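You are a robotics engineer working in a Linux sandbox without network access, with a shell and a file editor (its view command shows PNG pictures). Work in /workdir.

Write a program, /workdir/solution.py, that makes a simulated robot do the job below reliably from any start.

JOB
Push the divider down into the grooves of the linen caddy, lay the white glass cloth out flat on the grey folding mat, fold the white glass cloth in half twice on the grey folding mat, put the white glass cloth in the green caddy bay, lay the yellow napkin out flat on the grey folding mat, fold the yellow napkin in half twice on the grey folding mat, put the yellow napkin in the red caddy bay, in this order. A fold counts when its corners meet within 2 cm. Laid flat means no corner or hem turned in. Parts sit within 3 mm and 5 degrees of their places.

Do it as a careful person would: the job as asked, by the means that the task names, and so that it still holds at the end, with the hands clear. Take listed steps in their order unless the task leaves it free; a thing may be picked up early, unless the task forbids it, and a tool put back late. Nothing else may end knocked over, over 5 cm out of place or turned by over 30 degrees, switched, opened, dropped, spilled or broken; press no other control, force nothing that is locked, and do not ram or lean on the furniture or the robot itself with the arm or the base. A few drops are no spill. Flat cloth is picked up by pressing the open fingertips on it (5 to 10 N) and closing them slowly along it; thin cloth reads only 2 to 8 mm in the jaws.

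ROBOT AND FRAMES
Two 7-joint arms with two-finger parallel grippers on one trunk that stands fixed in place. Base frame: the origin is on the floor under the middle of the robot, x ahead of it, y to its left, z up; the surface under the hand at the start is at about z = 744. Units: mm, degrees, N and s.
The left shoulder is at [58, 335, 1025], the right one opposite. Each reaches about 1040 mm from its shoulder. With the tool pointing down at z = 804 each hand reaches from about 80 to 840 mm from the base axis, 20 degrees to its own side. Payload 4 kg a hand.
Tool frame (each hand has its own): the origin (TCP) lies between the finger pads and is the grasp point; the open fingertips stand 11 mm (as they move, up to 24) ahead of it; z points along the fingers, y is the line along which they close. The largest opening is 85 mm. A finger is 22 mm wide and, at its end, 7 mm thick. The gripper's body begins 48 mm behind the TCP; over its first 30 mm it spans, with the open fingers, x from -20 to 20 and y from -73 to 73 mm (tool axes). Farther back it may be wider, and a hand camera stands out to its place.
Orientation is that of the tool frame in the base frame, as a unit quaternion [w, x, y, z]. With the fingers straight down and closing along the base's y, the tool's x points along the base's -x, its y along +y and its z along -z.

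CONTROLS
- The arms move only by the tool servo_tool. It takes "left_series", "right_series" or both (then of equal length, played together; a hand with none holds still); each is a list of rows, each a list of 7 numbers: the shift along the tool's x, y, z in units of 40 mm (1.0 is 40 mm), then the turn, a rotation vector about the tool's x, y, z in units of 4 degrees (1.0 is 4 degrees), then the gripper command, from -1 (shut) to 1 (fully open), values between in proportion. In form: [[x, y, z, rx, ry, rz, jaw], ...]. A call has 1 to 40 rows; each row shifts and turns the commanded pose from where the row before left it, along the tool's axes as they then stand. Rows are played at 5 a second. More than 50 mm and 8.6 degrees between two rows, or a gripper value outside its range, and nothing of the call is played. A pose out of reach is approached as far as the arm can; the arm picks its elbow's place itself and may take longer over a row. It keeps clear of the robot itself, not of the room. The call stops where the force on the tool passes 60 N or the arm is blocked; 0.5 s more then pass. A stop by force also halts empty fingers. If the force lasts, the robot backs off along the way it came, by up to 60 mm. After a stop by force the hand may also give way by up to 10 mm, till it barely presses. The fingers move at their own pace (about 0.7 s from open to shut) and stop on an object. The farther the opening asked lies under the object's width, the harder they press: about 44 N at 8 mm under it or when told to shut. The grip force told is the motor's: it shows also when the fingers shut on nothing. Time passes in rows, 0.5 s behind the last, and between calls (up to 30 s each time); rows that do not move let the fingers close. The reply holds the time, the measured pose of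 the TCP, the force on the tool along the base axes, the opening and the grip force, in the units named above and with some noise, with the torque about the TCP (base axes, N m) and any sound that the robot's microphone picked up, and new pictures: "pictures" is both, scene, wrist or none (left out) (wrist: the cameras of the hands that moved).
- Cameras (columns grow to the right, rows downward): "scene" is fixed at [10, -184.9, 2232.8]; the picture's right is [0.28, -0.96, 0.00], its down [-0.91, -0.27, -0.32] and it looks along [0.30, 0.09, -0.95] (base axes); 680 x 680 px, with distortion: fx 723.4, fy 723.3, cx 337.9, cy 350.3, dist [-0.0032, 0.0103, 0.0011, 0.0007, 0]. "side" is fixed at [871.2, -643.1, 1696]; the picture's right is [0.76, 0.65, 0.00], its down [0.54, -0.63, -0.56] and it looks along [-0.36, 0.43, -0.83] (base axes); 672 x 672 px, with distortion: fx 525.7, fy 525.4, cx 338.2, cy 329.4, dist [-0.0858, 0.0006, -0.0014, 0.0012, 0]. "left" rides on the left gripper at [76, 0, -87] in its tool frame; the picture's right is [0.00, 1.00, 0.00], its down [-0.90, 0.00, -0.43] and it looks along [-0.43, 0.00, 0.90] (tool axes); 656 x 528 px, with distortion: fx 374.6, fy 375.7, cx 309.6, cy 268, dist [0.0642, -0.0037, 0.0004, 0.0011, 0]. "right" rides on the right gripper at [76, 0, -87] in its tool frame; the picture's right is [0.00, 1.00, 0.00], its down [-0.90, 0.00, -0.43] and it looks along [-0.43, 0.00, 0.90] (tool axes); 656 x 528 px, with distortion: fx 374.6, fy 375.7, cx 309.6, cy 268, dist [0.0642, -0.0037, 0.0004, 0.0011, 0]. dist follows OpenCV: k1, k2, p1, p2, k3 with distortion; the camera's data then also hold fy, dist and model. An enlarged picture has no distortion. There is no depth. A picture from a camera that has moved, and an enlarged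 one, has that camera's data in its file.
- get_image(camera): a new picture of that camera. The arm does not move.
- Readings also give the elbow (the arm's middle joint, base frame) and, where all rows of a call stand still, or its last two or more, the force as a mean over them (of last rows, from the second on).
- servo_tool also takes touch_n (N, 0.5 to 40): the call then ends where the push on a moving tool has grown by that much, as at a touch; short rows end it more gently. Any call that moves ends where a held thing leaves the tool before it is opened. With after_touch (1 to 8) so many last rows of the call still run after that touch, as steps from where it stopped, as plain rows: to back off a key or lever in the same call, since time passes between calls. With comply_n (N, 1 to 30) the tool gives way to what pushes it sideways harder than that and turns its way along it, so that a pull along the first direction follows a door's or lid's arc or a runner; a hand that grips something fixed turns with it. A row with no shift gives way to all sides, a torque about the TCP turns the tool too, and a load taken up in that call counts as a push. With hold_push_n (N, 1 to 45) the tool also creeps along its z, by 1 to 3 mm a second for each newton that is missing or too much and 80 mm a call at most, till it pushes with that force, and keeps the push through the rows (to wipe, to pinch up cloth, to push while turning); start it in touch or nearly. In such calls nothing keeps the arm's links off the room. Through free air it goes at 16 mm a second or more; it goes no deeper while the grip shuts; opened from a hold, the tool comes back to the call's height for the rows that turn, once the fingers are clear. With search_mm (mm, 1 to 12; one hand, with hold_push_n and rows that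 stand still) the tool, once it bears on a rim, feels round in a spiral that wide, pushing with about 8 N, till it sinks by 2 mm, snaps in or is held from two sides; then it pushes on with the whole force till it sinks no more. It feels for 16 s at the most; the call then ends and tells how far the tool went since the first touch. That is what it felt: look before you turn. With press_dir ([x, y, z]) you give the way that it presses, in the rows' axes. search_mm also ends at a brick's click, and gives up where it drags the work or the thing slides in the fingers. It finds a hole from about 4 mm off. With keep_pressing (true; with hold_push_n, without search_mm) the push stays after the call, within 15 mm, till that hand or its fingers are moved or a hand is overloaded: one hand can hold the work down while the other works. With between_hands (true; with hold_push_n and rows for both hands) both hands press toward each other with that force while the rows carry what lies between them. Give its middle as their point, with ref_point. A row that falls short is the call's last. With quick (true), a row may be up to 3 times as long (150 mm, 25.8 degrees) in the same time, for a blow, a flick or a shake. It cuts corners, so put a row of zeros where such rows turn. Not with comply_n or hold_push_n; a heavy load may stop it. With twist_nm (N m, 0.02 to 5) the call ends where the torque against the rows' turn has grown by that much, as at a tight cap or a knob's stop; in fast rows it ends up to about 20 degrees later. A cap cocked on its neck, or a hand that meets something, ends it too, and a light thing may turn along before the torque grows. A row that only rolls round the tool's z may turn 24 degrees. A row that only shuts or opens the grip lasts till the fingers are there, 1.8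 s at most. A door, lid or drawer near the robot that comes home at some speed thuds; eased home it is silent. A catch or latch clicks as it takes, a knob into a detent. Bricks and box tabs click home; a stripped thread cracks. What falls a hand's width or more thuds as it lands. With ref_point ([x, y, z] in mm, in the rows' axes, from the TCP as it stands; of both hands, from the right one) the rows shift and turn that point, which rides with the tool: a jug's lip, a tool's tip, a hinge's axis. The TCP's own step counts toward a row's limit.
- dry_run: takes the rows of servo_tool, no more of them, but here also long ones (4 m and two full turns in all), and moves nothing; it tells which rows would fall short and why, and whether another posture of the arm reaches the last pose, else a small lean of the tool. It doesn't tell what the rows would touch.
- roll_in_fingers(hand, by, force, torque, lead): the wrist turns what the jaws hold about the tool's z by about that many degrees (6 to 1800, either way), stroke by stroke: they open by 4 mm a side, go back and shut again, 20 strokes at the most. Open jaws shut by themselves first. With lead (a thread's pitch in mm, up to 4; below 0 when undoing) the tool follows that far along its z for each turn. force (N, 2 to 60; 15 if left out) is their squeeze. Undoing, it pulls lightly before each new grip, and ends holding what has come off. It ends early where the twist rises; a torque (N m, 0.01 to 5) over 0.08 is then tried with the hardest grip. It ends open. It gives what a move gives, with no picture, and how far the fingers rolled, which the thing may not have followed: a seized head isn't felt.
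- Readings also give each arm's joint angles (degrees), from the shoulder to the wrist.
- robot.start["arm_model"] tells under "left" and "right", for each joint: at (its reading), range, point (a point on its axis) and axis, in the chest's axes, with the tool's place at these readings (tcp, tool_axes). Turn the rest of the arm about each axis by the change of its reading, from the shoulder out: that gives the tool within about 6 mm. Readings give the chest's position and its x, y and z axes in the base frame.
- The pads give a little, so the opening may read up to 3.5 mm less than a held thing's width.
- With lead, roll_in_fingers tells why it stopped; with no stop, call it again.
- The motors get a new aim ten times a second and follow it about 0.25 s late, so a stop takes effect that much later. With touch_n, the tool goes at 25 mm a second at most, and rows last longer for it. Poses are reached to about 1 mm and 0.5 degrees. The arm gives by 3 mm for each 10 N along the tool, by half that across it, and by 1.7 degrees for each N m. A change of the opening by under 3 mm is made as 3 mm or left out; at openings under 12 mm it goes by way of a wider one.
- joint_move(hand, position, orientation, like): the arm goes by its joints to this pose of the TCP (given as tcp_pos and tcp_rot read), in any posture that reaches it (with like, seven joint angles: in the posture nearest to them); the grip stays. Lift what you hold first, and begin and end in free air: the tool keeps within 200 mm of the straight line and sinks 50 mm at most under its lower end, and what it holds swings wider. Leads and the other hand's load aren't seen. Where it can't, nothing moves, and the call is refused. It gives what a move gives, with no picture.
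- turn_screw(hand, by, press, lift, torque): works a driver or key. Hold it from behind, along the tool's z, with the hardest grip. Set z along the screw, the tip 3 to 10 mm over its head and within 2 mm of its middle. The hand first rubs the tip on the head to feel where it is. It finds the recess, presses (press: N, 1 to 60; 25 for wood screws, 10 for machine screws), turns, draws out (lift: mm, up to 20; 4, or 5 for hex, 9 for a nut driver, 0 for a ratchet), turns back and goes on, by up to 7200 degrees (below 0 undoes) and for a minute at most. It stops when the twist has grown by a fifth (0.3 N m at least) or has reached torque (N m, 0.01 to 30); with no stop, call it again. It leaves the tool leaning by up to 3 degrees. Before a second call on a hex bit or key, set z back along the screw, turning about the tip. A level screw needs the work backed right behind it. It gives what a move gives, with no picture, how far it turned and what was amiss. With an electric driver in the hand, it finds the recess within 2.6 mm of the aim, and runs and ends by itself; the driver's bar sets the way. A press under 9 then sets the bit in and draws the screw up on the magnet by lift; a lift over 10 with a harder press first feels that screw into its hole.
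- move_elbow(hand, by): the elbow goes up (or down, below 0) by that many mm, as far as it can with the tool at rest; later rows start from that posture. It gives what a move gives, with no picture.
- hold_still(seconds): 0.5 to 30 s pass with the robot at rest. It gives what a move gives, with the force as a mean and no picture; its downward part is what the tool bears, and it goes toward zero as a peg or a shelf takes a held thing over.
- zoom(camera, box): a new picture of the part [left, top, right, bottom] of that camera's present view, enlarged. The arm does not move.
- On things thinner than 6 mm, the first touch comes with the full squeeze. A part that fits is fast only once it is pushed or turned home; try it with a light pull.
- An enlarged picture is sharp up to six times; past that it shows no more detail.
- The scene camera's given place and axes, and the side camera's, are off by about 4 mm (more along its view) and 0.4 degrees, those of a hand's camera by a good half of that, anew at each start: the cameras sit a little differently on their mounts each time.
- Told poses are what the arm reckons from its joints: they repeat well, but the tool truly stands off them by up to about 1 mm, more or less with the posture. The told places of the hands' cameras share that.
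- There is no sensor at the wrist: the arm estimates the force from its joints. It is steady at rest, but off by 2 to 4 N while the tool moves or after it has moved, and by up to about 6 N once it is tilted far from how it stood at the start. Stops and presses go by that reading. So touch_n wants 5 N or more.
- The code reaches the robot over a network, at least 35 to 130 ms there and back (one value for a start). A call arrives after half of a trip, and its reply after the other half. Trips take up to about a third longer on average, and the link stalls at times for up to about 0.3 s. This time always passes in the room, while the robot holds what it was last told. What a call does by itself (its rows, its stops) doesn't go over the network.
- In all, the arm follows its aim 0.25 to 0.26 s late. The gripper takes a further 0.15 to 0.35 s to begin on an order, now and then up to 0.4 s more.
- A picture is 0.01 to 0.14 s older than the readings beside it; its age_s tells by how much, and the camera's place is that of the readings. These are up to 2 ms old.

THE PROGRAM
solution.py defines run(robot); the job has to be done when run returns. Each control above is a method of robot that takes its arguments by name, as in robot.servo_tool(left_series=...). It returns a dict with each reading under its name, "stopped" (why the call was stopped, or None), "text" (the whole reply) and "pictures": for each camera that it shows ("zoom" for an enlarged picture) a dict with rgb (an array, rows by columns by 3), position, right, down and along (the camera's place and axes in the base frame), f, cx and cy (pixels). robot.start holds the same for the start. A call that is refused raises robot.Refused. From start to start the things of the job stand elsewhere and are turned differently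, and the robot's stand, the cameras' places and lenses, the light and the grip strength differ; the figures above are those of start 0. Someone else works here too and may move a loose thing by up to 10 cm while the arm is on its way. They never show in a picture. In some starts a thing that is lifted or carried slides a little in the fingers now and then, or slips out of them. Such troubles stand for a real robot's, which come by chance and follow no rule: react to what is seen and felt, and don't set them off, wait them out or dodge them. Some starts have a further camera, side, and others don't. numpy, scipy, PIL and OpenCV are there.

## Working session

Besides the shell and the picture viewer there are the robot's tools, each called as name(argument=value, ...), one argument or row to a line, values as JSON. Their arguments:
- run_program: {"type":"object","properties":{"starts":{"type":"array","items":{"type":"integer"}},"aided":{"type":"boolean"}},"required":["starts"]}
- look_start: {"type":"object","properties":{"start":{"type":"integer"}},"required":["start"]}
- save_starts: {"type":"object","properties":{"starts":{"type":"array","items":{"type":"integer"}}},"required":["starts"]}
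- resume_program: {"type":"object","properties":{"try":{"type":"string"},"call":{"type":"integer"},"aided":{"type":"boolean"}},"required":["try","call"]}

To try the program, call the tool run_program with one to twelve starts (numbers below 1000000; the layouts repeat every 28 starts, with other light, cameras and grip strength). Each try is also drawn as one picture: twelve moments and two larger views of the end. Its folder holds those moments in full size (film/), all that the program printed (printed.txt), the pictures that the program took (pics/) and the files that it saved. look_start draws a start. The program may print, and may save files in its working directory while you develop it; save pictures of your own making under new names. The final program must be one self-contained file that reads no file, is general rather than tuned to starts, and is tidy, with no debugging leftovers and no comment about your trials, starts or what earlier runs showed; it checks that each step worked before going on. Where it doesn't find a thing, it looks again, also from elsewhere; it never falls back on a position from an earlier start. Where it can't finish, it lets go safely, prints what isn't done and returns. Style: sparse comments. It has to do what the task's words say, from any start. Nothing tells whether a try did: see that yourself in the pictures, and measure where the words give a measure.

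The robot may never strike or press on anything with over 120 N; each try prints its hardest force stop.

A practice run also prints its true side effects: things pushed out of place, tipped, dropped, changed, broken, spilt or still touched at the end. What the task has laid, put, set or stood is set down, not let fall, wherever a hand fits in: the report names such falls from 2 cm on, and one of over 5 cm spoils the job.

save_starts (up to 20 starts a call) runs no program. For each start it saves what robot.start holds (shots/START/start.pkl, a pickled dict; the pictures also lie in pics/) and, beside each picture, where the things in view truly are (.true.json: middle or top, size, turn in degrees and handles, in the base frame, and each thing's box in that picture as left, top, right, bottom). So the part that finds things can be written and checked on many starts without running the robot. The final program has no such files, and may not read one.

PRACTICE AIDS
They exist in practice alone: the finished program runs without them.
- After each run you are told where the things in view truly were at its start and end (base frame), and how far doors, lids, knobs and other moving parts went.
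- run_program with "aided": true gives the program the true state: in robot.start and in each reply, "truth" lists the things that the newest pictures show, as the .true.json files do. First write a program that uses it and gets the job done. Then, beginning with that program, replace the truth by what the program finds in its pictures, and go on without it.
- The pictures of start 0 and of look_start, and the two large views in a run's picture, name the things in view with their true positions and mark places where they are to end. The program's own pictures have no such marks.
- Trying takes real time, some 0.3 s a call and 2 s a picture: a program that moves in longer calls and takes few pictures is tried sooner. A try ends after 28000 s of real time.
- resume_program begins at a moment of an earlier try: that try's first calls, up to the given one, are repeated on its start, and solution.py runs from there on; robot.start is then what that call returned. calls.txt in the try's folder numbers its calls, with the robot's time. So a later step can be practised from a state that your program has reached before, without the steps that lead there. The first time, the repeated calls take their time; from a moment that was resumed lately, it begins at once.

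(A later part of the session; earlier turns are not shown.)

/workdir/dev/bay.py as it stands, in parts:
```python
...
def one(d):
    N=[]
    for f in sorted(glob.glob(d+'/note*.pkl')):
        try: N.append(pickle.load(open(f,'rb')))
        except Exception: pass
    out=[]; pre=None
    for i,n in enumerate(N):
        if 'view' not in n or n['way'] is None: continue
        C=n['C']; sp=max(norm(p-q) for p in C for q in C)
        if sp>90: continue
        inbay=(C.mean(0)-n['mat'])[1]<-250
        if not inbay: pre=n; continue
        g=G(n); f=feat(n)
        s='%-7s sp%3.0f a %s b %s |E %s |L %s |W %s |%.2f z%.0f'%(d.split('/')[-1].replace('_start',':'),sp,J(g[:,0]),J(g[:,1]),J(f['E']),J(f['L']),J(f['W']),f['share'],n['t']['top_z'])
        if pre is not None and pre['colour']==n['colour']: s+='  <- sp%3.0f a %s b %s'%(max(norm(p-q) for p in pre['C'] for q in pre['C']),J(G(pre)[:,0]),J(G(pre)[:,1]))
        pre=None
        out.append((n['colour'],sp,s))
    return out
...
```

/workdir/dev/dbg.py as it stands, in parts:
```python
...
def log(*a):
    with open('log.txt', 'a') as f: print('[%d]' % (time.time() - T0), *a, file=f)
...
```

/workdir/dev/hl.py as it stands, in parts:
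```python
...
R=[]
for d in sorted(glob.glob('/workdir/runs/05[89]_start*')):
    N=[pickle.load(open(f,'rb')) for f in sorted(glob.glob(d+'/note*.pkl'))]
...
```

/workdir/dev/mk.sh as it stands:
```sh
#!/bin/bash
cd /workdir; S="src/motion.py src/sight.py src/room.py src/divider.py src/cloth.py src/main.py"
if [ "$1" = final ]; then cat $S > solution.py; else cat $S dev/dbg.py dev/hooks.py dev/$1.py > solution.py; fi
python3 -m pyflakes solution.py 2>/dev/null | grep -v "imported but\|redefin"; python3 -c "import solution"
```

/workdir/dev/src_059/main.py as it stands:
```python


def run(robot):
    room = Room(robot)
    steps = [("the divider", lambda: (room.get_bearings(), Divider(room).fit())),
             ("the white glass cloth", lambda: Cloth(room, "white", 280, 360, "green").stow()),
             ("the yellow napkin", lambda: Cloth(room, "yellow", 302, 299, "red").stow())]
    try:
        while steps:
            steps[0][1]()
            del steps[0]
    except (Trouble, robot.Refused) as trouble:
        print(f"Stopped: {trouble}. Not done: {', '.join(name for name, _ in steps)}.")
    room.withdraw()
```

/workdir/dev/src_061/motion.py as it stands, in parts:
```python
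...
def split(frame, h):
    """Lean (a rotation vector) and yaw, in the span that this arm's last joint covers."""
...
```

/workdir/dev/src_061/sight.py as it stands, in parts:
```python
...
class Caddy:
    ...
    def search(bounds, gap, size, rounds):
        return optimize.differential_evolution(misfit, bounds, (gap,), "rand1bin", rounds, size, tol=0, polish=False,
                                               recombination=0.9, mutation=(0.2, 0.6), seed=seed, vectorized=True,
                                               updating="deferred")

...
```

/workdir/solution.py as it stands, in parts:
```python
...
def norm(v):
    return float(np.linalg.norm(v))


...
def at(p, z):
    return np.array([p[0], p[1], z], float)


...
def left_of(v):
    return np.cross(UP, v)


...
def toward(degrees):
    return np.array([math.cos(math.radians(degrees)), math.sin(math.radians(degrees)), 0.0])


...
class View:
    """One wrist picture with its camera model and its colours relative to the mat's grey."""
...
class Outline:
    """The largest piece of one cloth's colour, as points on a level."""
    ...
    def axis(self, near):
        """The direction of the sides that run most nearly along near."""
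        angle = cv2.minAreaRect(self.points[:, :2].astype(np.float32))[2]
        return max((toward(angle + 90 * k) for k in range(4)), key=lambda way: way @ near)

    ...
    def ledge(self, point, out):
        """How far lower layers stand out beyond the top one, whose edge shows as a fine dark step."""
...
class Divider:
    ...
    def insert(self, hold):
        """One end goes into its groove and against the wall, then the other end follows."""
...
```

View /workdir/pics/m.png

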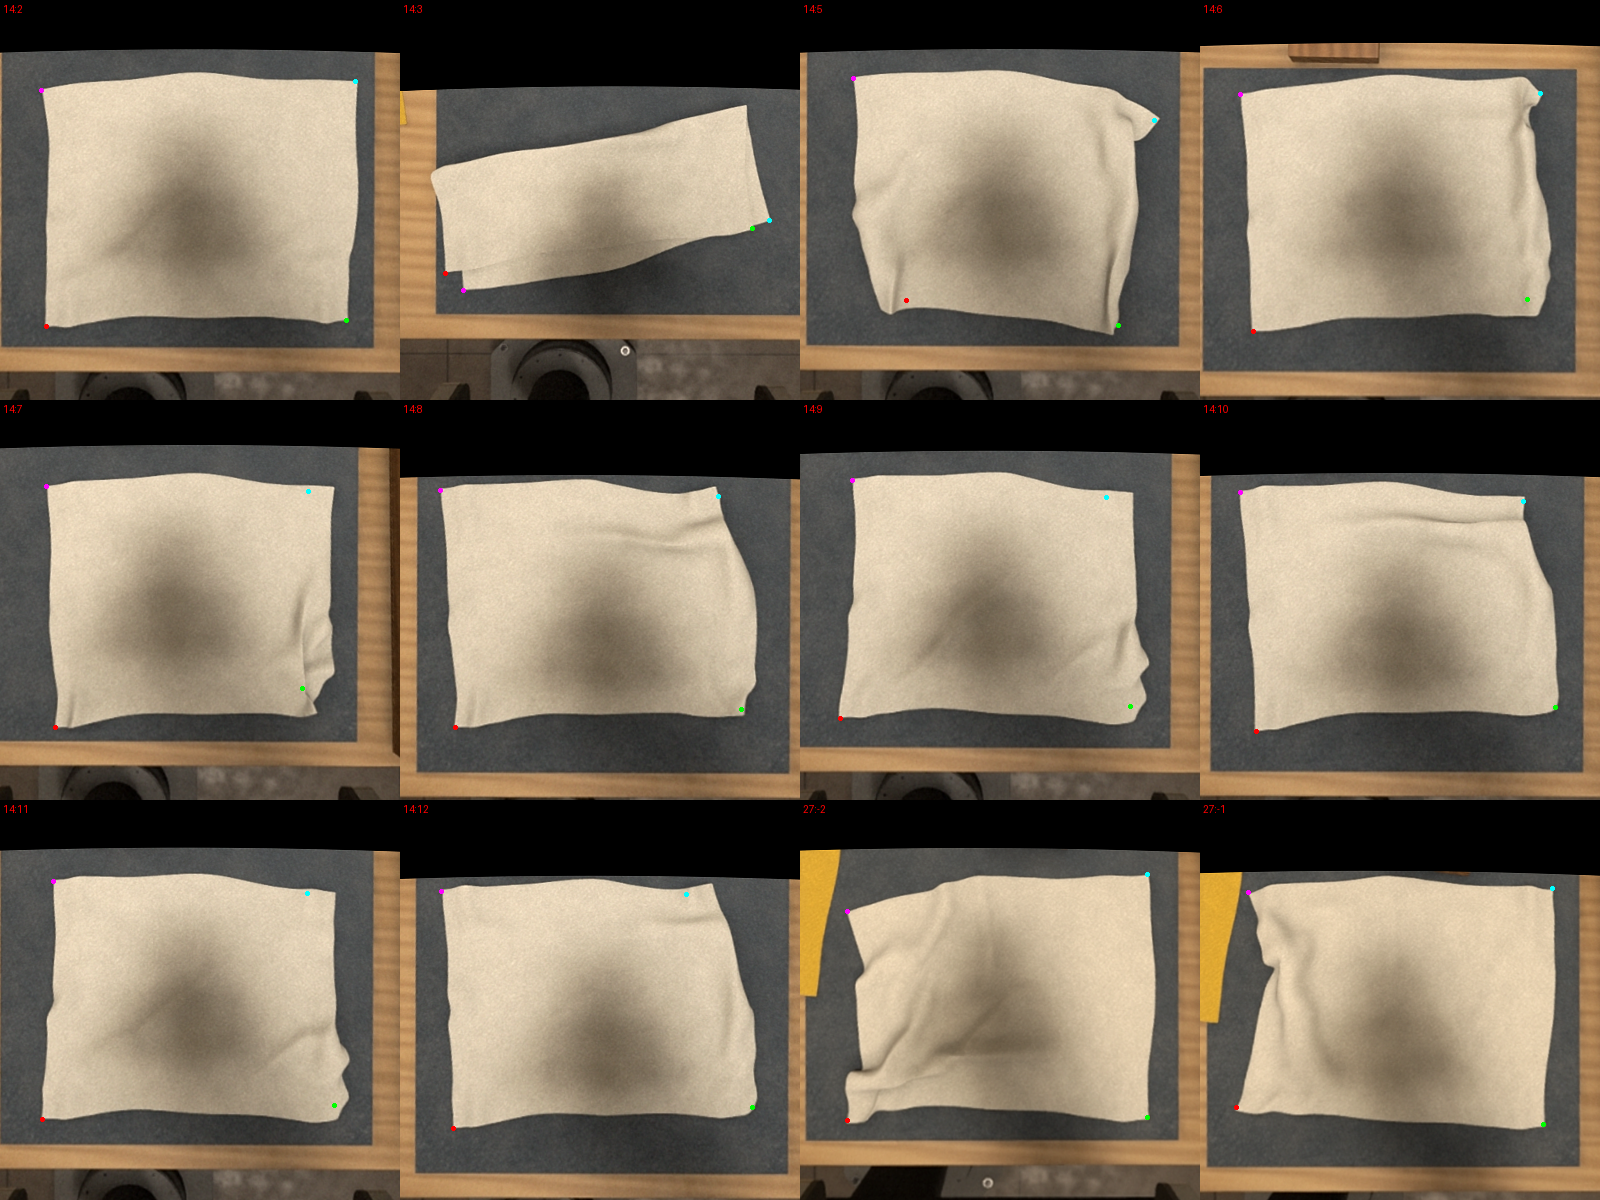

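```bash
cd /workdir && for r in 060 062; do for d in runs/${r}_start*; do python3 - $d <<'E'
import sys,re
L=open(sys.argv[1]+'/log.txt').read().splitlines()
for i,l in enumerate(L):
    if 'white spots' in l:
        m=re.search(r'gapL (\[.*?\]) gapR (\[.*?\]) len (\d+) (\d+).* t \d+ (.*)',l)
        p=[x for x in L[i+1:i+6] if 'pinch' in x]; s=[x for x in L[i+1:i+9] if 'white see' in x][0]
        pre=[x for x in L[:i] if 'white see gapL' in x]
        f1=[x for x in L[:i] if 'pinch' in x][-1]
        print(sys.argv[1][5:].replace('_start',':').ljust(7),m.group(1),m.group(2),m.group(5),'|',[re.findall(r'\(([\d.]+),',x) for x in p][:2],'|',re.sub(r' at .*| \d+\.0 .*','',s.split('see ')[1])[:70].replace(',',''))
E
done; done
```

```text
060:1   [13, 2] [3, 7] [[119, 3], [-11, 2]] | [['2.1', '2.5'], ['85.1', '8.7']] | a [6 -6 -1 1] b [1 5 4 -10] SPREAD 17
060:12  [12, -4] [4, 4] [[118, 1], [-12, -2]] | [['2.0', '2.0'], ['85.2', '6.0']] | a [1 -6 1 3] b [7 0 -1 -6] SPREAD 14
060:14  [12, 0] [0, 5] [[119, 2], [-12, -2]] | [['7.1', '2.1'], ['84.8', '6.3']] | a [4 -5 -1 3] b [4 2 -3 -3] SPREAD 10
060:16  [13, 0] [3, 6] [[121, 2], [-10, 1]] | [['1.9', '1.9'], ['85.1', '5.3']] | a [4 -7 1 2] b [5 4 1 -10] SPREAD 17
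060:17  [6, 12] [-13, -12] [[122, 7], [-7, 6]] | [['5.2', '2.0']] | [[-140 97 1] [-107 91 1] [-41 148 2] [-24 160 8]]
060:17  [12, 5] [-1, 3] [[117, 0], [-13, 0]] | [['3.6', '2.0'], ['85.2', '4.4']] | a [6 -5 -2 1] b [7 0 -3 -4] SPREAD 14
060:18  [2, -1] [5, 11] [[118, 1], [-13, -1]] | [['2.0', '2.0'], ['85.2', '4.5']] | a [3 -9 0 6] b [-2 1 -1 2] SPREAD 15
060:19  [6, 0] [1, 8] [[118, 2], [-14, 1]] | [['5.6', '2.0']] | a [1 -5 0 4] b [10 -5 -7 2] SPREAD 16
060:20  [15, -5] [3, 3] [[121, 3], [-12, 1]] | [['2.9', '1.9']] | a [5 -9 0 4] b [4 -5 -6 6] SPREAD 18
060:21  [7, 2] [2, 7] [[119, 4], [-13, 1]] | [['2.0', '2.4'], ['84.8', '5.2']] | a [7 -11 0 4] b [-2 2 0 -1] SPREAD 19
060:3   [8, -1] [1, 3] [[124, 4], [-8, 4]] | [['2.3', '6.3']] | a [7 -22 5 10] b [5 20 -13 -12] SPREAD 45
060:3   [9, 2] [3, 7] [[119, 2], [-11, -2]] | [['2.0', '2.0'], ['85.1', '4.0']] | a [5 -5 0 0] b [5 5 3 -13] SPREAD 18
060:4   [5, 0] [1, 8] [[118, 0], [-13, -3]] | [['2.0', '2.0'], ['85.1', '5.5']] | a [3 -5 -1 4] b [5 -2 -1 -2] SPREAD 11
060:6   [13, 1] [3, 6] [[120, 3], [-11, 3]] | [['1.9', '2.4'], ['85.2', '4.3']] | a [5 -7 1 1] b [6 2 1 -9] SPREAD 16
062:0   [10, -3] [1, 8] [[119, 2], [-12, 1]] | [['1.5', '2.1'], ['85.2', '5.7']] | a [5 -9 0 5] b [2 1 0 -2] SPREAD 14
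062:1   [11, -4] [2, 6] [[121, 2], [-10, 1]] | [['2.1', '2.1']] | [[-140 112 1] [-125 105 1] [-52 104 5] [-34 179 1]]
062:10  [10, -3] [2, 6] [[119, -1], [-13, 1]] | [['2.0', '2.3']] | a [3 -7 0 4] b [1 -1 0 0] SPREAD 12
062:13  [7, -3] [4, 5] [[119, 1], [-12, -1]] | [['2.1', '2.1'], ['85.1', '5.5']] | a [2 -4 -1 3] b [7 1 0 -8] SPREAD 15
062:18  [8, -2] [2, 7] [[119, 0], [-12, -1]] | [['2.0', '2.0'], ['85.2', '4.0']] | a [2 -5 0 3] b [4 1 0 -6] SPREAD 12
062:23  [9, -1] [2, 7] [[119, 1], [-13, -1]] | [['3.2', '2.4'], ['84.8', '6.0']] | a [2 -9 2 4] b [0 7 1 -8] SPREAD 19
062:25  [7, -2] [0, 6] [[120, 0], [-12, -2]] | [['7.6', '2.1'], ['85.1', '3.6']] | a [8 -16 2 6] b [6 -17 0 11] SPREAD 36
062:27  [21, -2] [3, -2] [[114, 1], [-16, -4]] | [['2.0', '2.0']] | a [-1 -6 1 6] b [16 -5 -7 -5] SPREAD 23
062:3   [3, -1] [4, 8] [[118, 3], [-14, 2]] | [['2.0', '2.0'], ['85.1', '4.0']] | a [1 -6 0 4] b [2 0 -2 -1] SPREAD 10
062:6   [9, 1] [5, 10] [[119, 3], [-11, 2]] | [['1.9', '2.4'], ['85.2', '6.5']] | a [5 -4 0 0] b [6 2 2 -10] SPREAD 16
062:8   [16, 0] [1, 2] [[121, 2], [-9, 0]] | [['1.9', '1.9']] | [[-126 104 1] [-110 98 1] [-30 150 1] [-26 158 1]]
062:8   [11, 2] [1, 6] [[120, 1], [-10, -2]] | [['1.9', '2.4'], ['85.3', '4.9']] | a [5 -6 -2 3] b [5 -2 -1 -2] SPREAD 13
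```

```bash
cd /workdir && for n in 1 8 25; do echo == $n; grep -n -E "see|pinch|drag|spans" runs/062_start$n/log.txt | sed -n '1,24p' | cut -c1-150 | awk '/gapL/{f=1} f' | head -14; done
```

```text
== 1
13:[728] white see gapL [3, 3] gapR [5, 13] len 351 361 [[-64, -170, 1], [-148, 181, 1]] 760.0 0.53 t 195 
15:[728]   drag right [3, -12, 0]
16:[766]   drag right [4, 1, 0]
17:[803] white see gapL [11, -4] gapR [2, 6] len 350 360 [[-64, -170, 1], [-148, 180, 1]] 761.0 0.53 t 212 
18:[803] spans [2.  0.5 9.6]
20:[921]   pinch [(2.1, 24.9), (2.1, 24.9)]
21:[1084] white see [[-140, 112, 1], [-125, 105, 1], [-52, 104, 5], [-34, 179, 1]] 785.0 0.31 err ([[0, -2], [-15, 5], [-88, 6], [76, -27]], np.True_)
23:[1084]   drag right [-14, 10, 0]
24:[1134] white see [[-149, 116, 1], [-126, 105, 1], [-52, 107, 14], [-44, 186, 1]] 782.0 0.31 err ([[2, -1], [-21, 10], [70, 50], [62, -29]], np.True
25:[1134]   drag right [-14, 10, 0]
26:[1178] white see [[-155, 115, 1], [-128, 103, 1], [-55, 109, 16], [-59, 188, 1]] 781.0 0.32 err ([[1, -2], [-26, 10], [55, 57], [59, -22]], np.True
27:[1178]   drag right [9, -12, 0]
28:[1224] white see [[-143, 114, 1], [-129, 100, 1], [-50, 102, 10], [-55, 174, 1]] 775.0 0.31 err ([[2, -2], [-12, 12], [-91, 10], [82, -13]], np.Tru
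30:[1231]   drag left [[-35, -9, 0], [-7, 380, 0]]
== 8
16:[764] white see gapL [6, 11] gapR [5, 12] len 358 360 [[-54, -176, 1], [-132, 175, 1]] 760.0 0.53 t 208 
18:[764]   drag right [3, -12, 0]
19:[798]   drag right [4, 1, 0]
20:[828] white see gapL [9, 6] gapR [3, 9] len 358 361 [[-53, -181, 1], [-133, 171, 1]] 760.0 0.53 t 225 
21:[828]   drag right [3, -13, 0]
22:[871] white see gapL [16, 0] gapR [1, 2] len 358 360 [[-52, -185, 1], [-133, 166, 1]] 762.0 0.53 t 237 
23:[871] spans [ 2.8  1.3 10. ]
25:[991]   pinch [(1.9, 20.8), (1.9, 20.8)]
26:[1131] white see [[-126, 104, 1], [-110, 98, 1], [-30, 150, 1], [-26, 158, 1]] 788.0 0.31 err ([[1, 0], [-15, 6], [76, -14], [72, -22]], np.True_) 
28:[1131]   drag right [8, -13, 0]
29:[1176] white see [[-121, 102, 2], [-109, 97, 1], [-30, 150, 1], [-23, 153, 1]] 792.0 0.3 err ([[1, 1], [-11, 6], [91, -26], [84, -29]], np.True_) t
31:[1183]   drag left [[-35, -8, 0], [5, 380, 0]]
32:[1286] white see [[-142, 478, -3], [-105, 172, 1], [-14, 181, 1], [-15, 343, -3]] 778.0 0.46 err ([[1, -2], [-19, -23], [63, -45], [-72, 122]], np.
33:[1290]   drag right [-45, -18, 0]
== 25
11:[684] white see gapL [-2, 6] gapR [4, 11] len 354 359 [[-43, -186, 1], [-129, 163, 1]] 761.0 0.53 t 186 
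13:[684]   drag right [3, -12, 0]
14:[715]   drag right [4, 1, 0]
15:[753] white see gapL [7, -2] gapR [0, 6] len 351 359 [[-43, -186, 1], [-129, 163, 1]] 762.0 0.53 t 203 
16:[753] spans [1.6 1.  9.3]
18:[839]   pinch [(7.6, 24.4), (2.1, 30.0)]
19:[978] white see a [8, -16, 2, 6] b [6, -17, 0, 11] SPREAD 36 at [-95, 89, 2] 773.0 0.28 t 250
22:[1040]   pinch [(85.1, 0.1), (3.6, 29.6)]
25:[1152] white see a [-1, -8, 5, 5] b [14, -11, -8, 5] SPREAD 25 at [81, -340, 6] 773.0 0.28 t 280
28:[1259]   pinch [(85.1, 0.0), (4.4, 21.0)]
29:[1429] white see a [2, -11, -8, 17] b [39, -29, -28, 18] SPREAD 69 at [-79, 107, 2] 780.0 0.24 t 322
31:[1435]   drag left [[-35, -9, 0], [-6, 380, 0]]
32:[1552] white see gapL [10, 27] gapR [28, 13] len 342 327 [[-68, 136, 18], [-134, 456, -3]] 783.0 0.41 t 343 
33:[1557]   drag right [-45, -19, 0]
```

```bash
cd /workdir && python3 dev/np.py 4 400 200 062:1:3,4,5,9 062:8:3,5,6,8 060:17:5,6,7 060:3:5
```

```text
(no output)
```

View /workdir/pics/m.png

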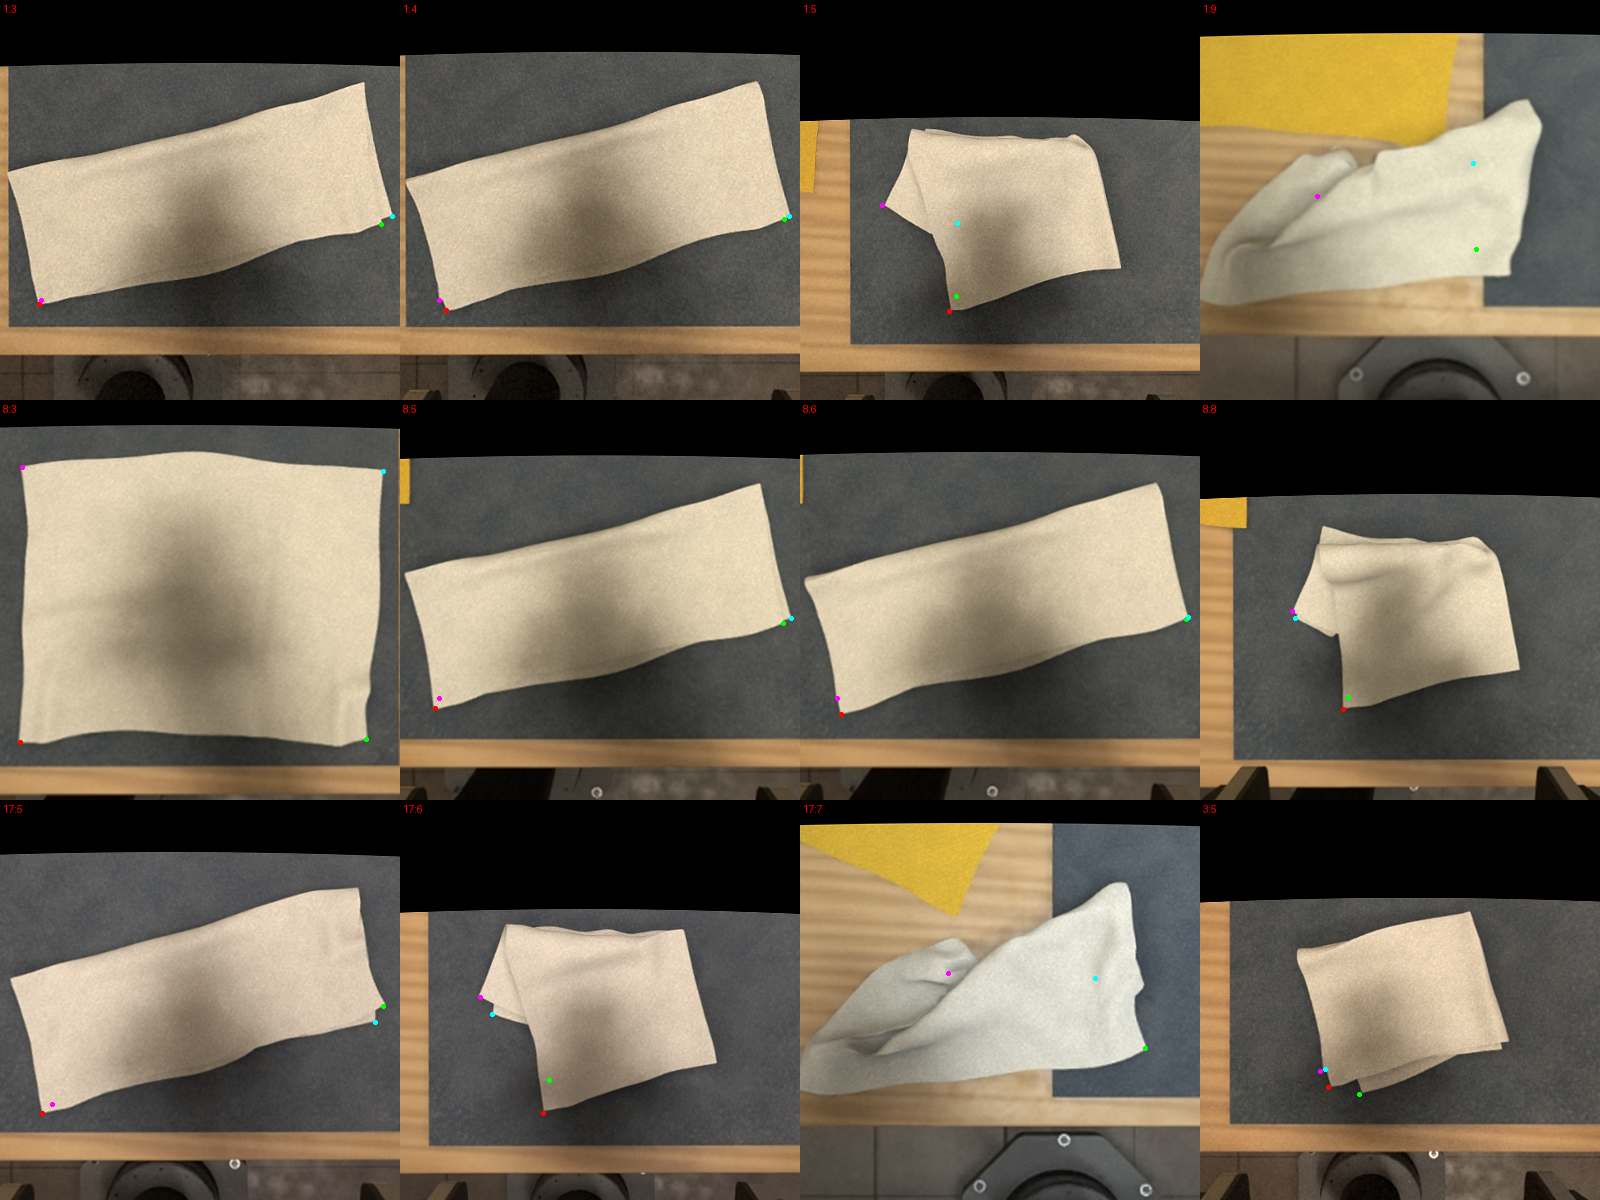

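```bash
cd /workdir && dev/mk.sh final && cat > dev/ex.py <<'E'
import sys,glob,pickle; sys.path.insert(0,'/workdir')
from solution import *
def load(n):
    v=View(n['view']['picture'],n['view']['mount'],n['view']['grey'])
    o=Outline.__new__(Outline); o.points=n['points'].astype(float); o.cell=2.25; o.area=len(o.points)*2.25; o.view=v; o.kind=n['colour']; return o
R=[]
for d in sorted(glob.glob('/workdir/runs/05[89]_start*')+glob.glob('/workdir/runs/06[0-9]_start*')):
    N=[pickle.load(open(f,'rb')) for f in sorted(glob.glob(d+'/note*.pkl'))]
    for i,n in enumerate(N):
        if n['tag']!='spots' or 'view' not in N[i-1]: continue
        nx=[m for m in N[i+1:] if m['tag']=='see']
        if not nx: continue
        C=nx[0]['C']; sp=max(norm(p-q) for p in C for q in C)
        o=load(N[i-1]); S,E=n['extra'][:2]; line=o.axis(toward(14))
        first=[m for m in N[:i] if m['tag']=='see' and m['colour']==n['colour']]
        w=nx[0]['way']; G=(C-C.mean(0))@np.array([-w,-left_of(w)]).T if w is not None else None
        R.append(dict(run=d.split('/')[-1].replace('_start',':'),colour=n['colour'],sp=sp,G=G,o=o,E=E,S=S,line=line,C=n['C']))
pickle.dump(R,open('/workdir/dev/strips.pkl','wb'))
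for col in ('white','yellow'):
    for r in sorted((r for r in R if r['colour']==col),key=lambda r:r['sp']):
        o=r['o']; way=-left_of(r['line']); p=at(r['E']+r['line']*30,746)
        print(col[0],r['run'].ljust(7),'%3.0f'%r['sp'],[o.ledge(p+way*k,-r['line']) for k in (-18,0,18)],'E-corner %.1f'%((r['E']-r['C'][2:].mean(0))@r['line']),'top-low %.1f'%((r['C'][:2].mean(0)-r['C'][2:].mean(0))@r['line']))
E
python3 dev/ex.py | sed 's/np.float64//g' | paste - - | column -t -s$'\t'
```

```text
bash: column: command not found
```

```bash
cd /workdir; wc -l src/*.py; cat src/main.py; cat dev/mk.sh
```

```text
  367 src/cloth.py
  194 src/divider.py
   14 src/main.py
  327 src/motion.py
   58 src/room.py
  348 src/sight.py
 1308 total


def run(robot):
    room = Room(robot)
    steps = [("the divider", lambda: Divider(room).fit())]
    steps += [(linen.name, lambda linen=linen: Cloth(room, linen).stow()) for linen in LINEN]
    try:
        room.get_bearings()
        while steps:
            steps[0][1]()
            del steps[0]
    except (Trouble, robot.Refused) as trouble:
        print(f"Stopped: {trouble}. Not done: {', '.join(name for name, _ in steps)}.")
    room.withdraw()
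#!/bin/bash
cd /workdir; S="src/motion.py src/sight.py src/room.py src/divider.py src/cloth.py src/main.py"
if [ "$1" = final ]; then cat $S > solution.py; else cat $S dev/dbg.py dev/hooks.py dev/$1.py > solution.py; fi
python3 -m pyflakes solution.py 2>/dev/null | grep -v "imported but\|redefin"; python3 -c "import solution"
```

```bash
cd /workdir; sed -n 1,480p src/cloth.py
```

```text
@dataclass
class Linen:
    """A cloth's size and bay, and the corrections that its wavy, skewed cut calls for (mm)."""

    name: str
    colour: str
    depth: float
    breadth: float
    bay: str
    skew: float
    baring: float
    spine_offset: float
    hem_offset: float
    fan: float


LINEN = (Linen("the white glass cloth", "white", 280, 360, "green", skew=12, baring=4, spine_offset=0, hem_offset=0, fan=-2),
         Linen("the yellow napkin", "yellow", 302, 299, "red", skew=7, baring=9, spine_offset=-0.3, hem_offset=-1.5, fan=3))


class Cloth:
    """Lays one cloth out on the mat, folds it twice and puts it in its bay."""

    def __init__(self, room, linen):
        self.room, self.arms, self.eyes, self.mat = room, room.arms, room.eyes, room.mat
        self.linen, self.depth, self.breadth = linen, linen.depth, linen.breadth
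        self.near = self.mat + at((60, 385), 0)
        self.outline = self.way = self.one_layer = None

    def stow(self):
        self.see(560, TABLE + 2)
        for attempts_left in reversed(range(6)):
            self.bring_within_reach()
            self.lay()
            try:
                self.fold_across()
                self.fold_along()
            except Misfold:
                self.see(480, MAT_TOP + 1)
                continue
            if self.put_away():
                return
            if attempts_left:
                self.open_out()
        raise Trouble(f"{self.linen.name} won't fold squarely")

    def see(self, height, z):
        """Looks at the cloth from above, and again until the picture holds all of it."""
        self.outline = None
        for attempt in range(4):
            h = "left" if self.near[1] > self.mat[1] + 200 else "right"
            self.room.park(OTHER[h])
            view = self.eyes.overview(h, self.near, height + 40 * attempt)
            points = grid(self.near, (400, 400), z, 1.5)
            outline = Outline(view, self.linen.colour, points, points[..., 0] > self.room.edge)
            if outline.area < self.depth * self.breadth / 12:
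                self.near = self.mat + Y * (0, 385, -300, 0)[attempt]
                continue
            self.near, self.outline = outline.middle(), outline
            if outline.whole:
                break
        if self.outline is None:
            raise Trouble(f"{self.linen.name} can't be found")

    def share(self):
        """The part of the whole cloth's area that the outline covers."""
        return self.outline.area / self.depth / self.breadth

    def on_mat(self):
        return np.all(abs(self.outline.points - self.mat)[:, :2] < MAT_SIZE / 2 + 3)

    def corners(self):
        return self.outline.corners(self.outline.axis(X))

    def slide(self, h, *how):
        self.room.park(OTHER[h])
        self.arms.drag(h, *how)

    def corner_spots(self, side=-X, inset=0.0):
        """For each hand, where it pinches its corner on that side, and the ways along the two edges from there."""
        corners, spots = self.corners()[::-int(side[0])], {}
        for h, (own, other, opposite) in zip(HANDS, ((0, 1, 3), (1, 0, 2))):
            across, along = (unit(corners[i] - corners[own]) for i in (other, opposite))
            spots[h] = at(corners[own] + along * (15 + inset / 2) + across * (30 + inset), 743), across, along
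        return spots

    def awkward(self, h, spot, margin):
        """How far a spot lies out of reach, off the table or on the mat's step."""
        beyond = abs(spot - self.mat)[:2] - MAT_SIZE / 2
        off_step = max(max(beyond - (12, 30)), min(-beyond - (12, 30)))
        return (max(0, max(self.room.edge + 22, 258) + margin - spot[0]) + max(0, margin - off_step)
                + self.arms.out_of_reach(h, spot + UP * TIP, upright(180), margin))

    def bring_within_reach(self):
        """Pulls each near corner to where its hand can pinch it; pushed cloth would only buckle."""
        for _ in range(3):
            spots = {h: spot for h, spot in self.corner_spots().items() if self.awkward(h, spot[0], 0) > 2}
            if not spots:
                return
            for h, (spot, across, along) in spots.items():
                shifts = [by for by in grid(-X * 50, (180, 120), 0, 6).reshape(-1, 3)
                          if by @ across > -0.25 * norm(by) and norm(by) > 35]
                by = min(shifts, key=lambda by: norm(by) + 20 * self.awkward(h, spot + by, 14))
                ahead = 50 * np.maximum(0, (unit(by) @ along, unit(by) @ across))
                point = spot + along * (25 + ahead[0]) + across * (10 + ahead[1] + np.clip(-by @ along, 0, 110))
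                self.slide("left", point, by, 8, 10, closing_along(across))
            self.near = self.near + by / 2
            self.see(560, TABLE + 2)

    def lay(self):
        """Drapes the cloth from either side in turn; while it is doubled, from the side that lies on top."""
        side = -X
        for attempt in range(8):
            with contextlib.suppress(Misfold):
                self.hang_and_drape(side)
            self.see(480, MAT_TOP + 1)
            if self.lies_flat():
                return
            side = -side if self.share() > 0.75 or attempt % 3 == 2 else -X
        raise Trouble(f"{self.linen.name} won't lie flat")

    def lies_flat(self):
        corners = self.corners()
        sides = np.linalg.norm(corners - np.roll(corners, -1, 0), axis=1)
        return (self.on_mat()
                and np.all(sides > np.tile((self.breadth - 30, self.depth - 22), 2))
                and max(map(self.outline.corner_angle, corners)) < 116
                and self.share() > 0.915)

    def hang_and_drape(self, side):
        """Lifts the cloth by its corners on that side and draws it down onto the mat from the other."""
        arms, depth = self.arms, self.depth
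        doubled = self.share() < 0.7 and norm(flat(self.near - self.mat)) < 200
        spots = self.corner_spots(side, 15 * doubled)
        short = 185 - norm(spots["left"][0] - spots["right"][0])
        if short > 0:
            return self.slide("left", spots["left"][0], Y * (short + 70), 8, 10)
        lean = min(lean for lean in range(0, 41, 2) if lean == 40 or all(
            arms.spare_reach(h, p + UP * TIP, leaned(upright(180), -X, lean)) > 0 for h, (p, _, _) in spots.items()))
        arms.take({h: (p, p + across * 22, leaned(closing_along(across), left_of(across) * -SIDE[h], lean), 44)
                   for h, (p, across, _) in spots.items()})
        pair = Pair(arms, lean)
        pair.carry([(at(pair.middle - side * 8, 783), pair.line, lean)], step=15)
        pair.gap = self.breadth - 97 - 30 * doubled
        goal, top = flat(self.mat - Y * 10), 750 + depth
        start, end = goal - side * 165, goal + side * (depth / 2 - 10)

        def station(p, z, lean, line=Y):
            return at(p, z), line, -lean * side[0]

        rise, way = pair.middle - side * 70, start - pair.middle
        pair.follow([station(rise + way * 0.1, 935, 10, pair.line), station(rise + way * 0.35, top, 15, pair.line)]
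                    + [station(start, top, 15)] * 6, step=30)
        pair.follow([station(start + side * 15, top - 74, 15), station(start + side * 90, top - 100, 15),
                     station(start + side * 180, top - 170, 10), station(end - side * 15, 790, 5), station(end, 772, 0)], step=16)
        pair.follow([station(end, 748, 0)], step=12)
        arms.spread(HANDS, 52, 0.5)
        self.near = self.mat

    def fold_across(self):
        """Lifts the cloth by the middles of its sides and lays the hanging halves down together."""
        arms, half = self.arms, self.depth / 2
        near_left, near_right, far_right, far_left = self.corners()
        line = unit(far_left - far_right)
        left, right = (at(self.outline.edge((near + far) / 2 + unit(far - near) * beyond, out, 10) - out * 22, 742)
                       for near, far, out, beyond in ((near_left, far_left, line, 2.5), (near_right, far_right, -line, -2.5)))
        yaw = heading(left - right)
        arms.take({"left": (left, left, upright(yaw + 180), 46), "right": (right, right, upright(yaw), 46)})
        pair, line, way = Pair(arms), toward(104), toward(14)
        stretch = np.clip((norm(flat(self.mat - arms.shoulder["left"])) - 580) / 100, 0, 1)
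        self.near = self.mat + at((-28, -3), 0) + at((-30, 20), 0) * stretch
        spine, hang = self.near + way * (half / 2 + 5), 722 + half
        pair.carry([(at(pair.middle, 775), pair.line)], step=15)
        pair.carry([(at(pair.middle, hang + 25), pair.line)], step=20)
        pair.gap += 6
        pair.carry([(at(pair.middle, hang + 25), pair.line), (at(spine - way * (half + 45), hang + 30), line)], step=20, turn=4)
        pair.follow([(at(spine - way * (half - 15), hang - 20), line), (at(spine - way * 45, 773), line),
                     (at(spine - way * 15, 755), line)], step=15)
        arms.move({h: (arms.place(h) + way * 15, None, 32) for h in HANDS}, step=5)
        arms.shift(HANDS, way * 30, step=10)
        arms.shift(HANDS, UP * 50)
        self.see(420, MAT_TOP + 2)
        depths = self.outline.spans(self.outline.axis(way), 44)
        if np.ptp(depths) > 8.5 or abs(2 * self.share() - 1) > 0.06:
            raise Misfold

    def square_up(self, line):
        """Pulls the upper layer along the hem until both layers end together, and back to bare the lower one."""
        way, pull = -left_of(line), self.linen.skew
        middle = at(self.near + way * 0.7, 746)
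        for attempt in range(3):
            spine = self.outline.edge(middle, line, 25)
            end = self.outline.edge(spine - line * 100, way, 15)
            self.arms.drag("right", at(end - way * 35, 747), way * pull, frame=upright(heading(line) + 90))
            if attempt == 0:
                self.arms.drag("right", at(spine - line * 65, 747), line * self.linen.baring)
            self.see(420, MAT_TOP + 2)
            at_hem, _, at_spine = self.outline.spans(way, 36)
            if at_hem < max(at_spine - 2.2, self.breadth + 4):
                return
            pull = min(14, 11 + 2 * (at_hem - at_spine))

    def fold_along(self):
        """Lifts the strip at the middles of its spine and its lower hem and lays it down doubled."""
        arms, half, linen = self.arms, self.breadth / 2, self.linen
        line = self.outline.axis(toward(14))
        way = -left_of(line)
        self.square_up(line)
        spine = self.outline.edge(self.near, line, 25)
        middle = at(np.mean([self.outline.edge(spine - line * 20, side, 12) for side in (way, -way)], 0), 746) + way * 0.5
        spine = at(self.outline.edge(middle, line, 25) - line * 12 + way * linen.spine_offset, 748)
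        hem = at(self.outline.edge(middle + way * linen.hem_offset, -line, 12) - line * 0.5, 746)
        arms.take({"left": (spine, spine, leaned(upright(heading(line) + 180), line, 4), 46),
                   "right": (hem, hem, upright(heading(line)), 46)}, 24)
        pair = Pair(arms)
        way = -left_of(pair.line)
        end = pair.middle + way * max(50, half + hem[1] - 65)

        def station(back, z):
            return at(end - way * back, 745 + z), pair.line

        pair.carry([(at(pair.middle, 775), pair.line)], step=18)
        pair.carry([(at(pair.middle, 762 + half), pair.line)], step=18)
        self.one_layer = arms.width("right")
        pair.gap += 9
        pair.carry([(at(pair.middle, 762 + half), pair.line), station(half + 95, half + 17)], step=18)
        pair.follow([station(half + 70, half - 15), station(half + 25, half - 22), station(25, 28), station(0, 10)], step=14)
        arms.grip(HANDS, 26)
        pair.gap += 56
        pair.follow([(*station(0, 20), 0, 26), (*station(0, 70), 0, 26)], step=12)
        for h in HANDS:
            self.room.park(h)
        self.near, self.way = end - way * half / 2, way
        self.see(350, MAT_TOP + 7)

    def ledges(self):
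        """How far lower layers stand out at the spine, at the open end by the spine and by the hems, and at the hems."""
        way = self.outline.axis(self.way)
        line = left_of(way)
        along, across = (self.outline.points @ np.c_[way, line]).T
        bands = ((48, across.max() - 40, line), (40, across.max() - 42, -way),
                 (40, across.min() + 42, -way), (38, across.min() + 40, -line))
        return [self.outline.ledge(way * (along.min() + s) + line * t + UP * self.near[2], out) for s, t, out in bands]

    def even_out(self):
        """Turns the upper half about its nose, by a fingertip on its spine, until it covers the lower half."""
        half = self.breadth / 2
        for _ in range(3):
            spine, end, _, hems = self.ledges()
            fan = self.linen.fan + spine - 0.5 * end - 0.6 * hems
            if -9 < fan < 5 or abs(fan) > 30:
                return
            way = self.outline.axis(self.way)
            line, back = left_of(way), 55 if fan > 0 else half - 28 - end
            nose = self.outline.edge(self.near + line * 30, way, 15)
            spot = self.outline.edge(nose - way * back, line, 8) - line * (12 + spine * back / (half - 48))
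            by = (7 * np.sign(fan) + fan / 1.5) * (way * 0.95 + line * back / half)
            self.arms.drag("right", at(spot, 752), by, 8, 3, upright(heading(line) + 180))
            self.see(350, MAT_TOP + 7)

    def corners_meet(self, slack=1.0):
        """A corner that stands out shows as a ledge, or makes the packet longer or wider."""
        spine, end_by_spine, end_by_hems, hems = self.ledges()
        way = self.outline.axis(self.way)
        length = max(self.outline.spans(way, 40)) - self.breadth / 2
        nose, _, end = np.subtract(self.outline.spans(left_of(way), 40), self.depth / 2)
        worst = max((spine + end_by_spine) / 15, end_by_hems / 9, hems / 15, length / 6.2, nose / 9, end / 12.5, -end / 5.5)
        return worst < slack and 0.9 < 4 * self.share() < 1.09

    def open_out(self):
        """Unrolls the packet by its top corner and frees the other near corner, ready to be laid anew."""
        way, line = self.way, left_of(self.way)
        corner = self.outline.corners(line)[0]
        legs = -line * 36, line * 86 - way * (self.breadth + 10)
        self.slide("left", at(corner + way * 35 + line * 35, 750), legs, 8, 12, closing_along(way))
        self.near = corner - way * self.breadth / 2 + line * 90
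        self.see(560, MAT_TOP)
        self.slide("right", at(self.corners()[1] - way * 35 + line * 30, 747), way * 8 - line * 48, 8, 6, closing_along(way))
        self.see(560, MAT_TOP)

    def put_away(self):
        """Whether the packet gets into its bay squarely folded; if not, it ends on the mat."""
        for _ in range(3):
            self.even_out()
            if not self.corners_meet():
                break
            caddy = self.room.find_caddy(filled=self.linen is not LINEN[0])
            bay = flat(caddy.bay(self.linen.bay))
            if not self.grip_nose():
                self.see(350, MAT_TOP + 7)
                continue
            self.carry(bay)
            if self.settle(bay) and self.corners_meet(1.2):
                return True
            if not self.on_mat():
                self.take_out()
                break
        return False

    def settle(self, bay):
        """Slides the packet along the bay's floor until it is off the walls."""
        axes = np.c_[self.room.caddy.to_green, self.room.caddy.line]
        for slides_left in (3, 2, 1, 0):
            self.see(340, MAT_TOP + 8)
            low, high = np.percentile((self.outline.points - bay) @ axes, (0.3, 99.7), 0)
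            over = np.maximum(-low, high) - BAY_HALF
            if not (3 <= max(over) < 35 and slides_left):
                return max(over) < 3
            way = axes[:, np.argmax(over)] * -np.sign(low + high)[np.argmax(over)]
            self.arms.drag("right", at(bay + way * 50, 756), way * min(max(over) + 6, 22), 6, 3)

    def take_out(self):
        """Lifts the packet by a pinch on top of its nose and lays it back on the mat."""
        arms, half, way = self.arms, self.breadth / 2, self.outline.axis(self.way)
        spot, frame = self.outline.edge(self.near, way, 11) - way * 22, closing_along(left_of(way), 270)
        arms.travel({"right": (at(spot, 830), frame, 46)})
        arms.move({"right": (at(spot, 765),)}, step=10, touch_n=6)
        spot = at(spot, arms.place("right")[2] - tips_ahead(46))
        arms.take({"right": (spot, spot, frame, 46)}, 20)
        arms.move({"right": (at(spot, 805 + half + TIP),)}, step=20)
        nose, self.way = self.mat - at((10, 40), 0), toward(-76)
        frame = turned(UP, heading(self.way) - heading(way)) @ frame
        poses = [(at(nose - self.way * back, 745 + z + TIP), frame, SHUT)
                 for back, z in ((half + 60, half + 60), (half + 25, half - 45), (45, 28), (20, 12))]
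        arms.follow({"right": poses[:1]}, step=25)
        arms.follow({"right": poses[1:]}, step=15)
        arms.spread(["right"], 46)
        self.near = nose - self.way * half / 2
        self.see(350, MAT_TOP + 7)

    def grip_nose(self):
        """Pinches the packet at its last fold; a thin bite holds the outer layer alone and is let go."""
        arms, outline = self.arms, self.outline
        self.way = way = outline.axis(self.way)
        front = outline.points[(outline.points - self.near) @ way > self.breadth / 8] @ left_of(way)
        middle = self.near + left_of(way) * ((front.min() + front.max()) / 2 - self.near @ left_of(way))
        nose = at(outline.edge(middle, way, 11), 747)
        arms.pinch({"right": (nose - way * 2 + UP * 2.3, nose - way * 29, leaned(closing_along(way), way, 16), 40)}, 12)
        if arms.width("right") > self.one_layer + 0.25:
            return True
        self.one_layer = EMPTY
        arms.move({"right": (arms.place("right") + way * 10, None, 30)}, step=5)
        arms.shift(["right"], UP * 50)
        return False

    def carry(self, bay):
        """Draws the packet by its nose over the caddy's wall into the bay."""
        arms, caddy, way = self.arms, self.room.caddy, self.way
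        into = min((-caddy.line, caddy.line, caddy.to_green, -caddy.to_green), key=lambda way: way[1])
        beyond = (bay - caddy.middle) @ into > BAY_OFFSET / 2

        def over(p, way, z):
            return at(p, z + TIP), closing_along(way), SHUT

        start, gate = flat(arms.tip("right")), bay - into * (150 + 2 * BAY_OFFSET * beyond)
        end = min(self.breadth / 4 - 18, 64 if abs(into @ caddy.to_green) > 0.5 else 74)
        route = [(-240, 807), (-140, 838), (-60, 838)] if beyond else [(-30, 807)]
        curve = interpolate.CubicHermiteSpline((0, 1), (start, gate), np.array([way, into]) * norm(gate - start))
        path = [over(curve(s), unit(curve(s, 1)) + way * (1 - s) + into * s, 755 + 52 * s) for s in np.linspace(0.1, 1, 10)]
        path += [over(bay + into * along, into, z) for along, z in route + [(end - 15, 790), (end, 762)]]
        arms.follow({"right": path}, step=15)
        self.way = max((sign * arms.frame("right")[:, 1] for sign in (1, -1)), key=lambda v: v @ (way + into))
        self.way, self.near = unit(flat(self.way)), arms.tip("right") - into * (self.breadth / 4 - 18)
        arms.move({"right": (arms.place("right") + self.way * 4 + UP * 2, None, 26)}, step=3)
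        arms.shift(["right"], UP * 80)
```

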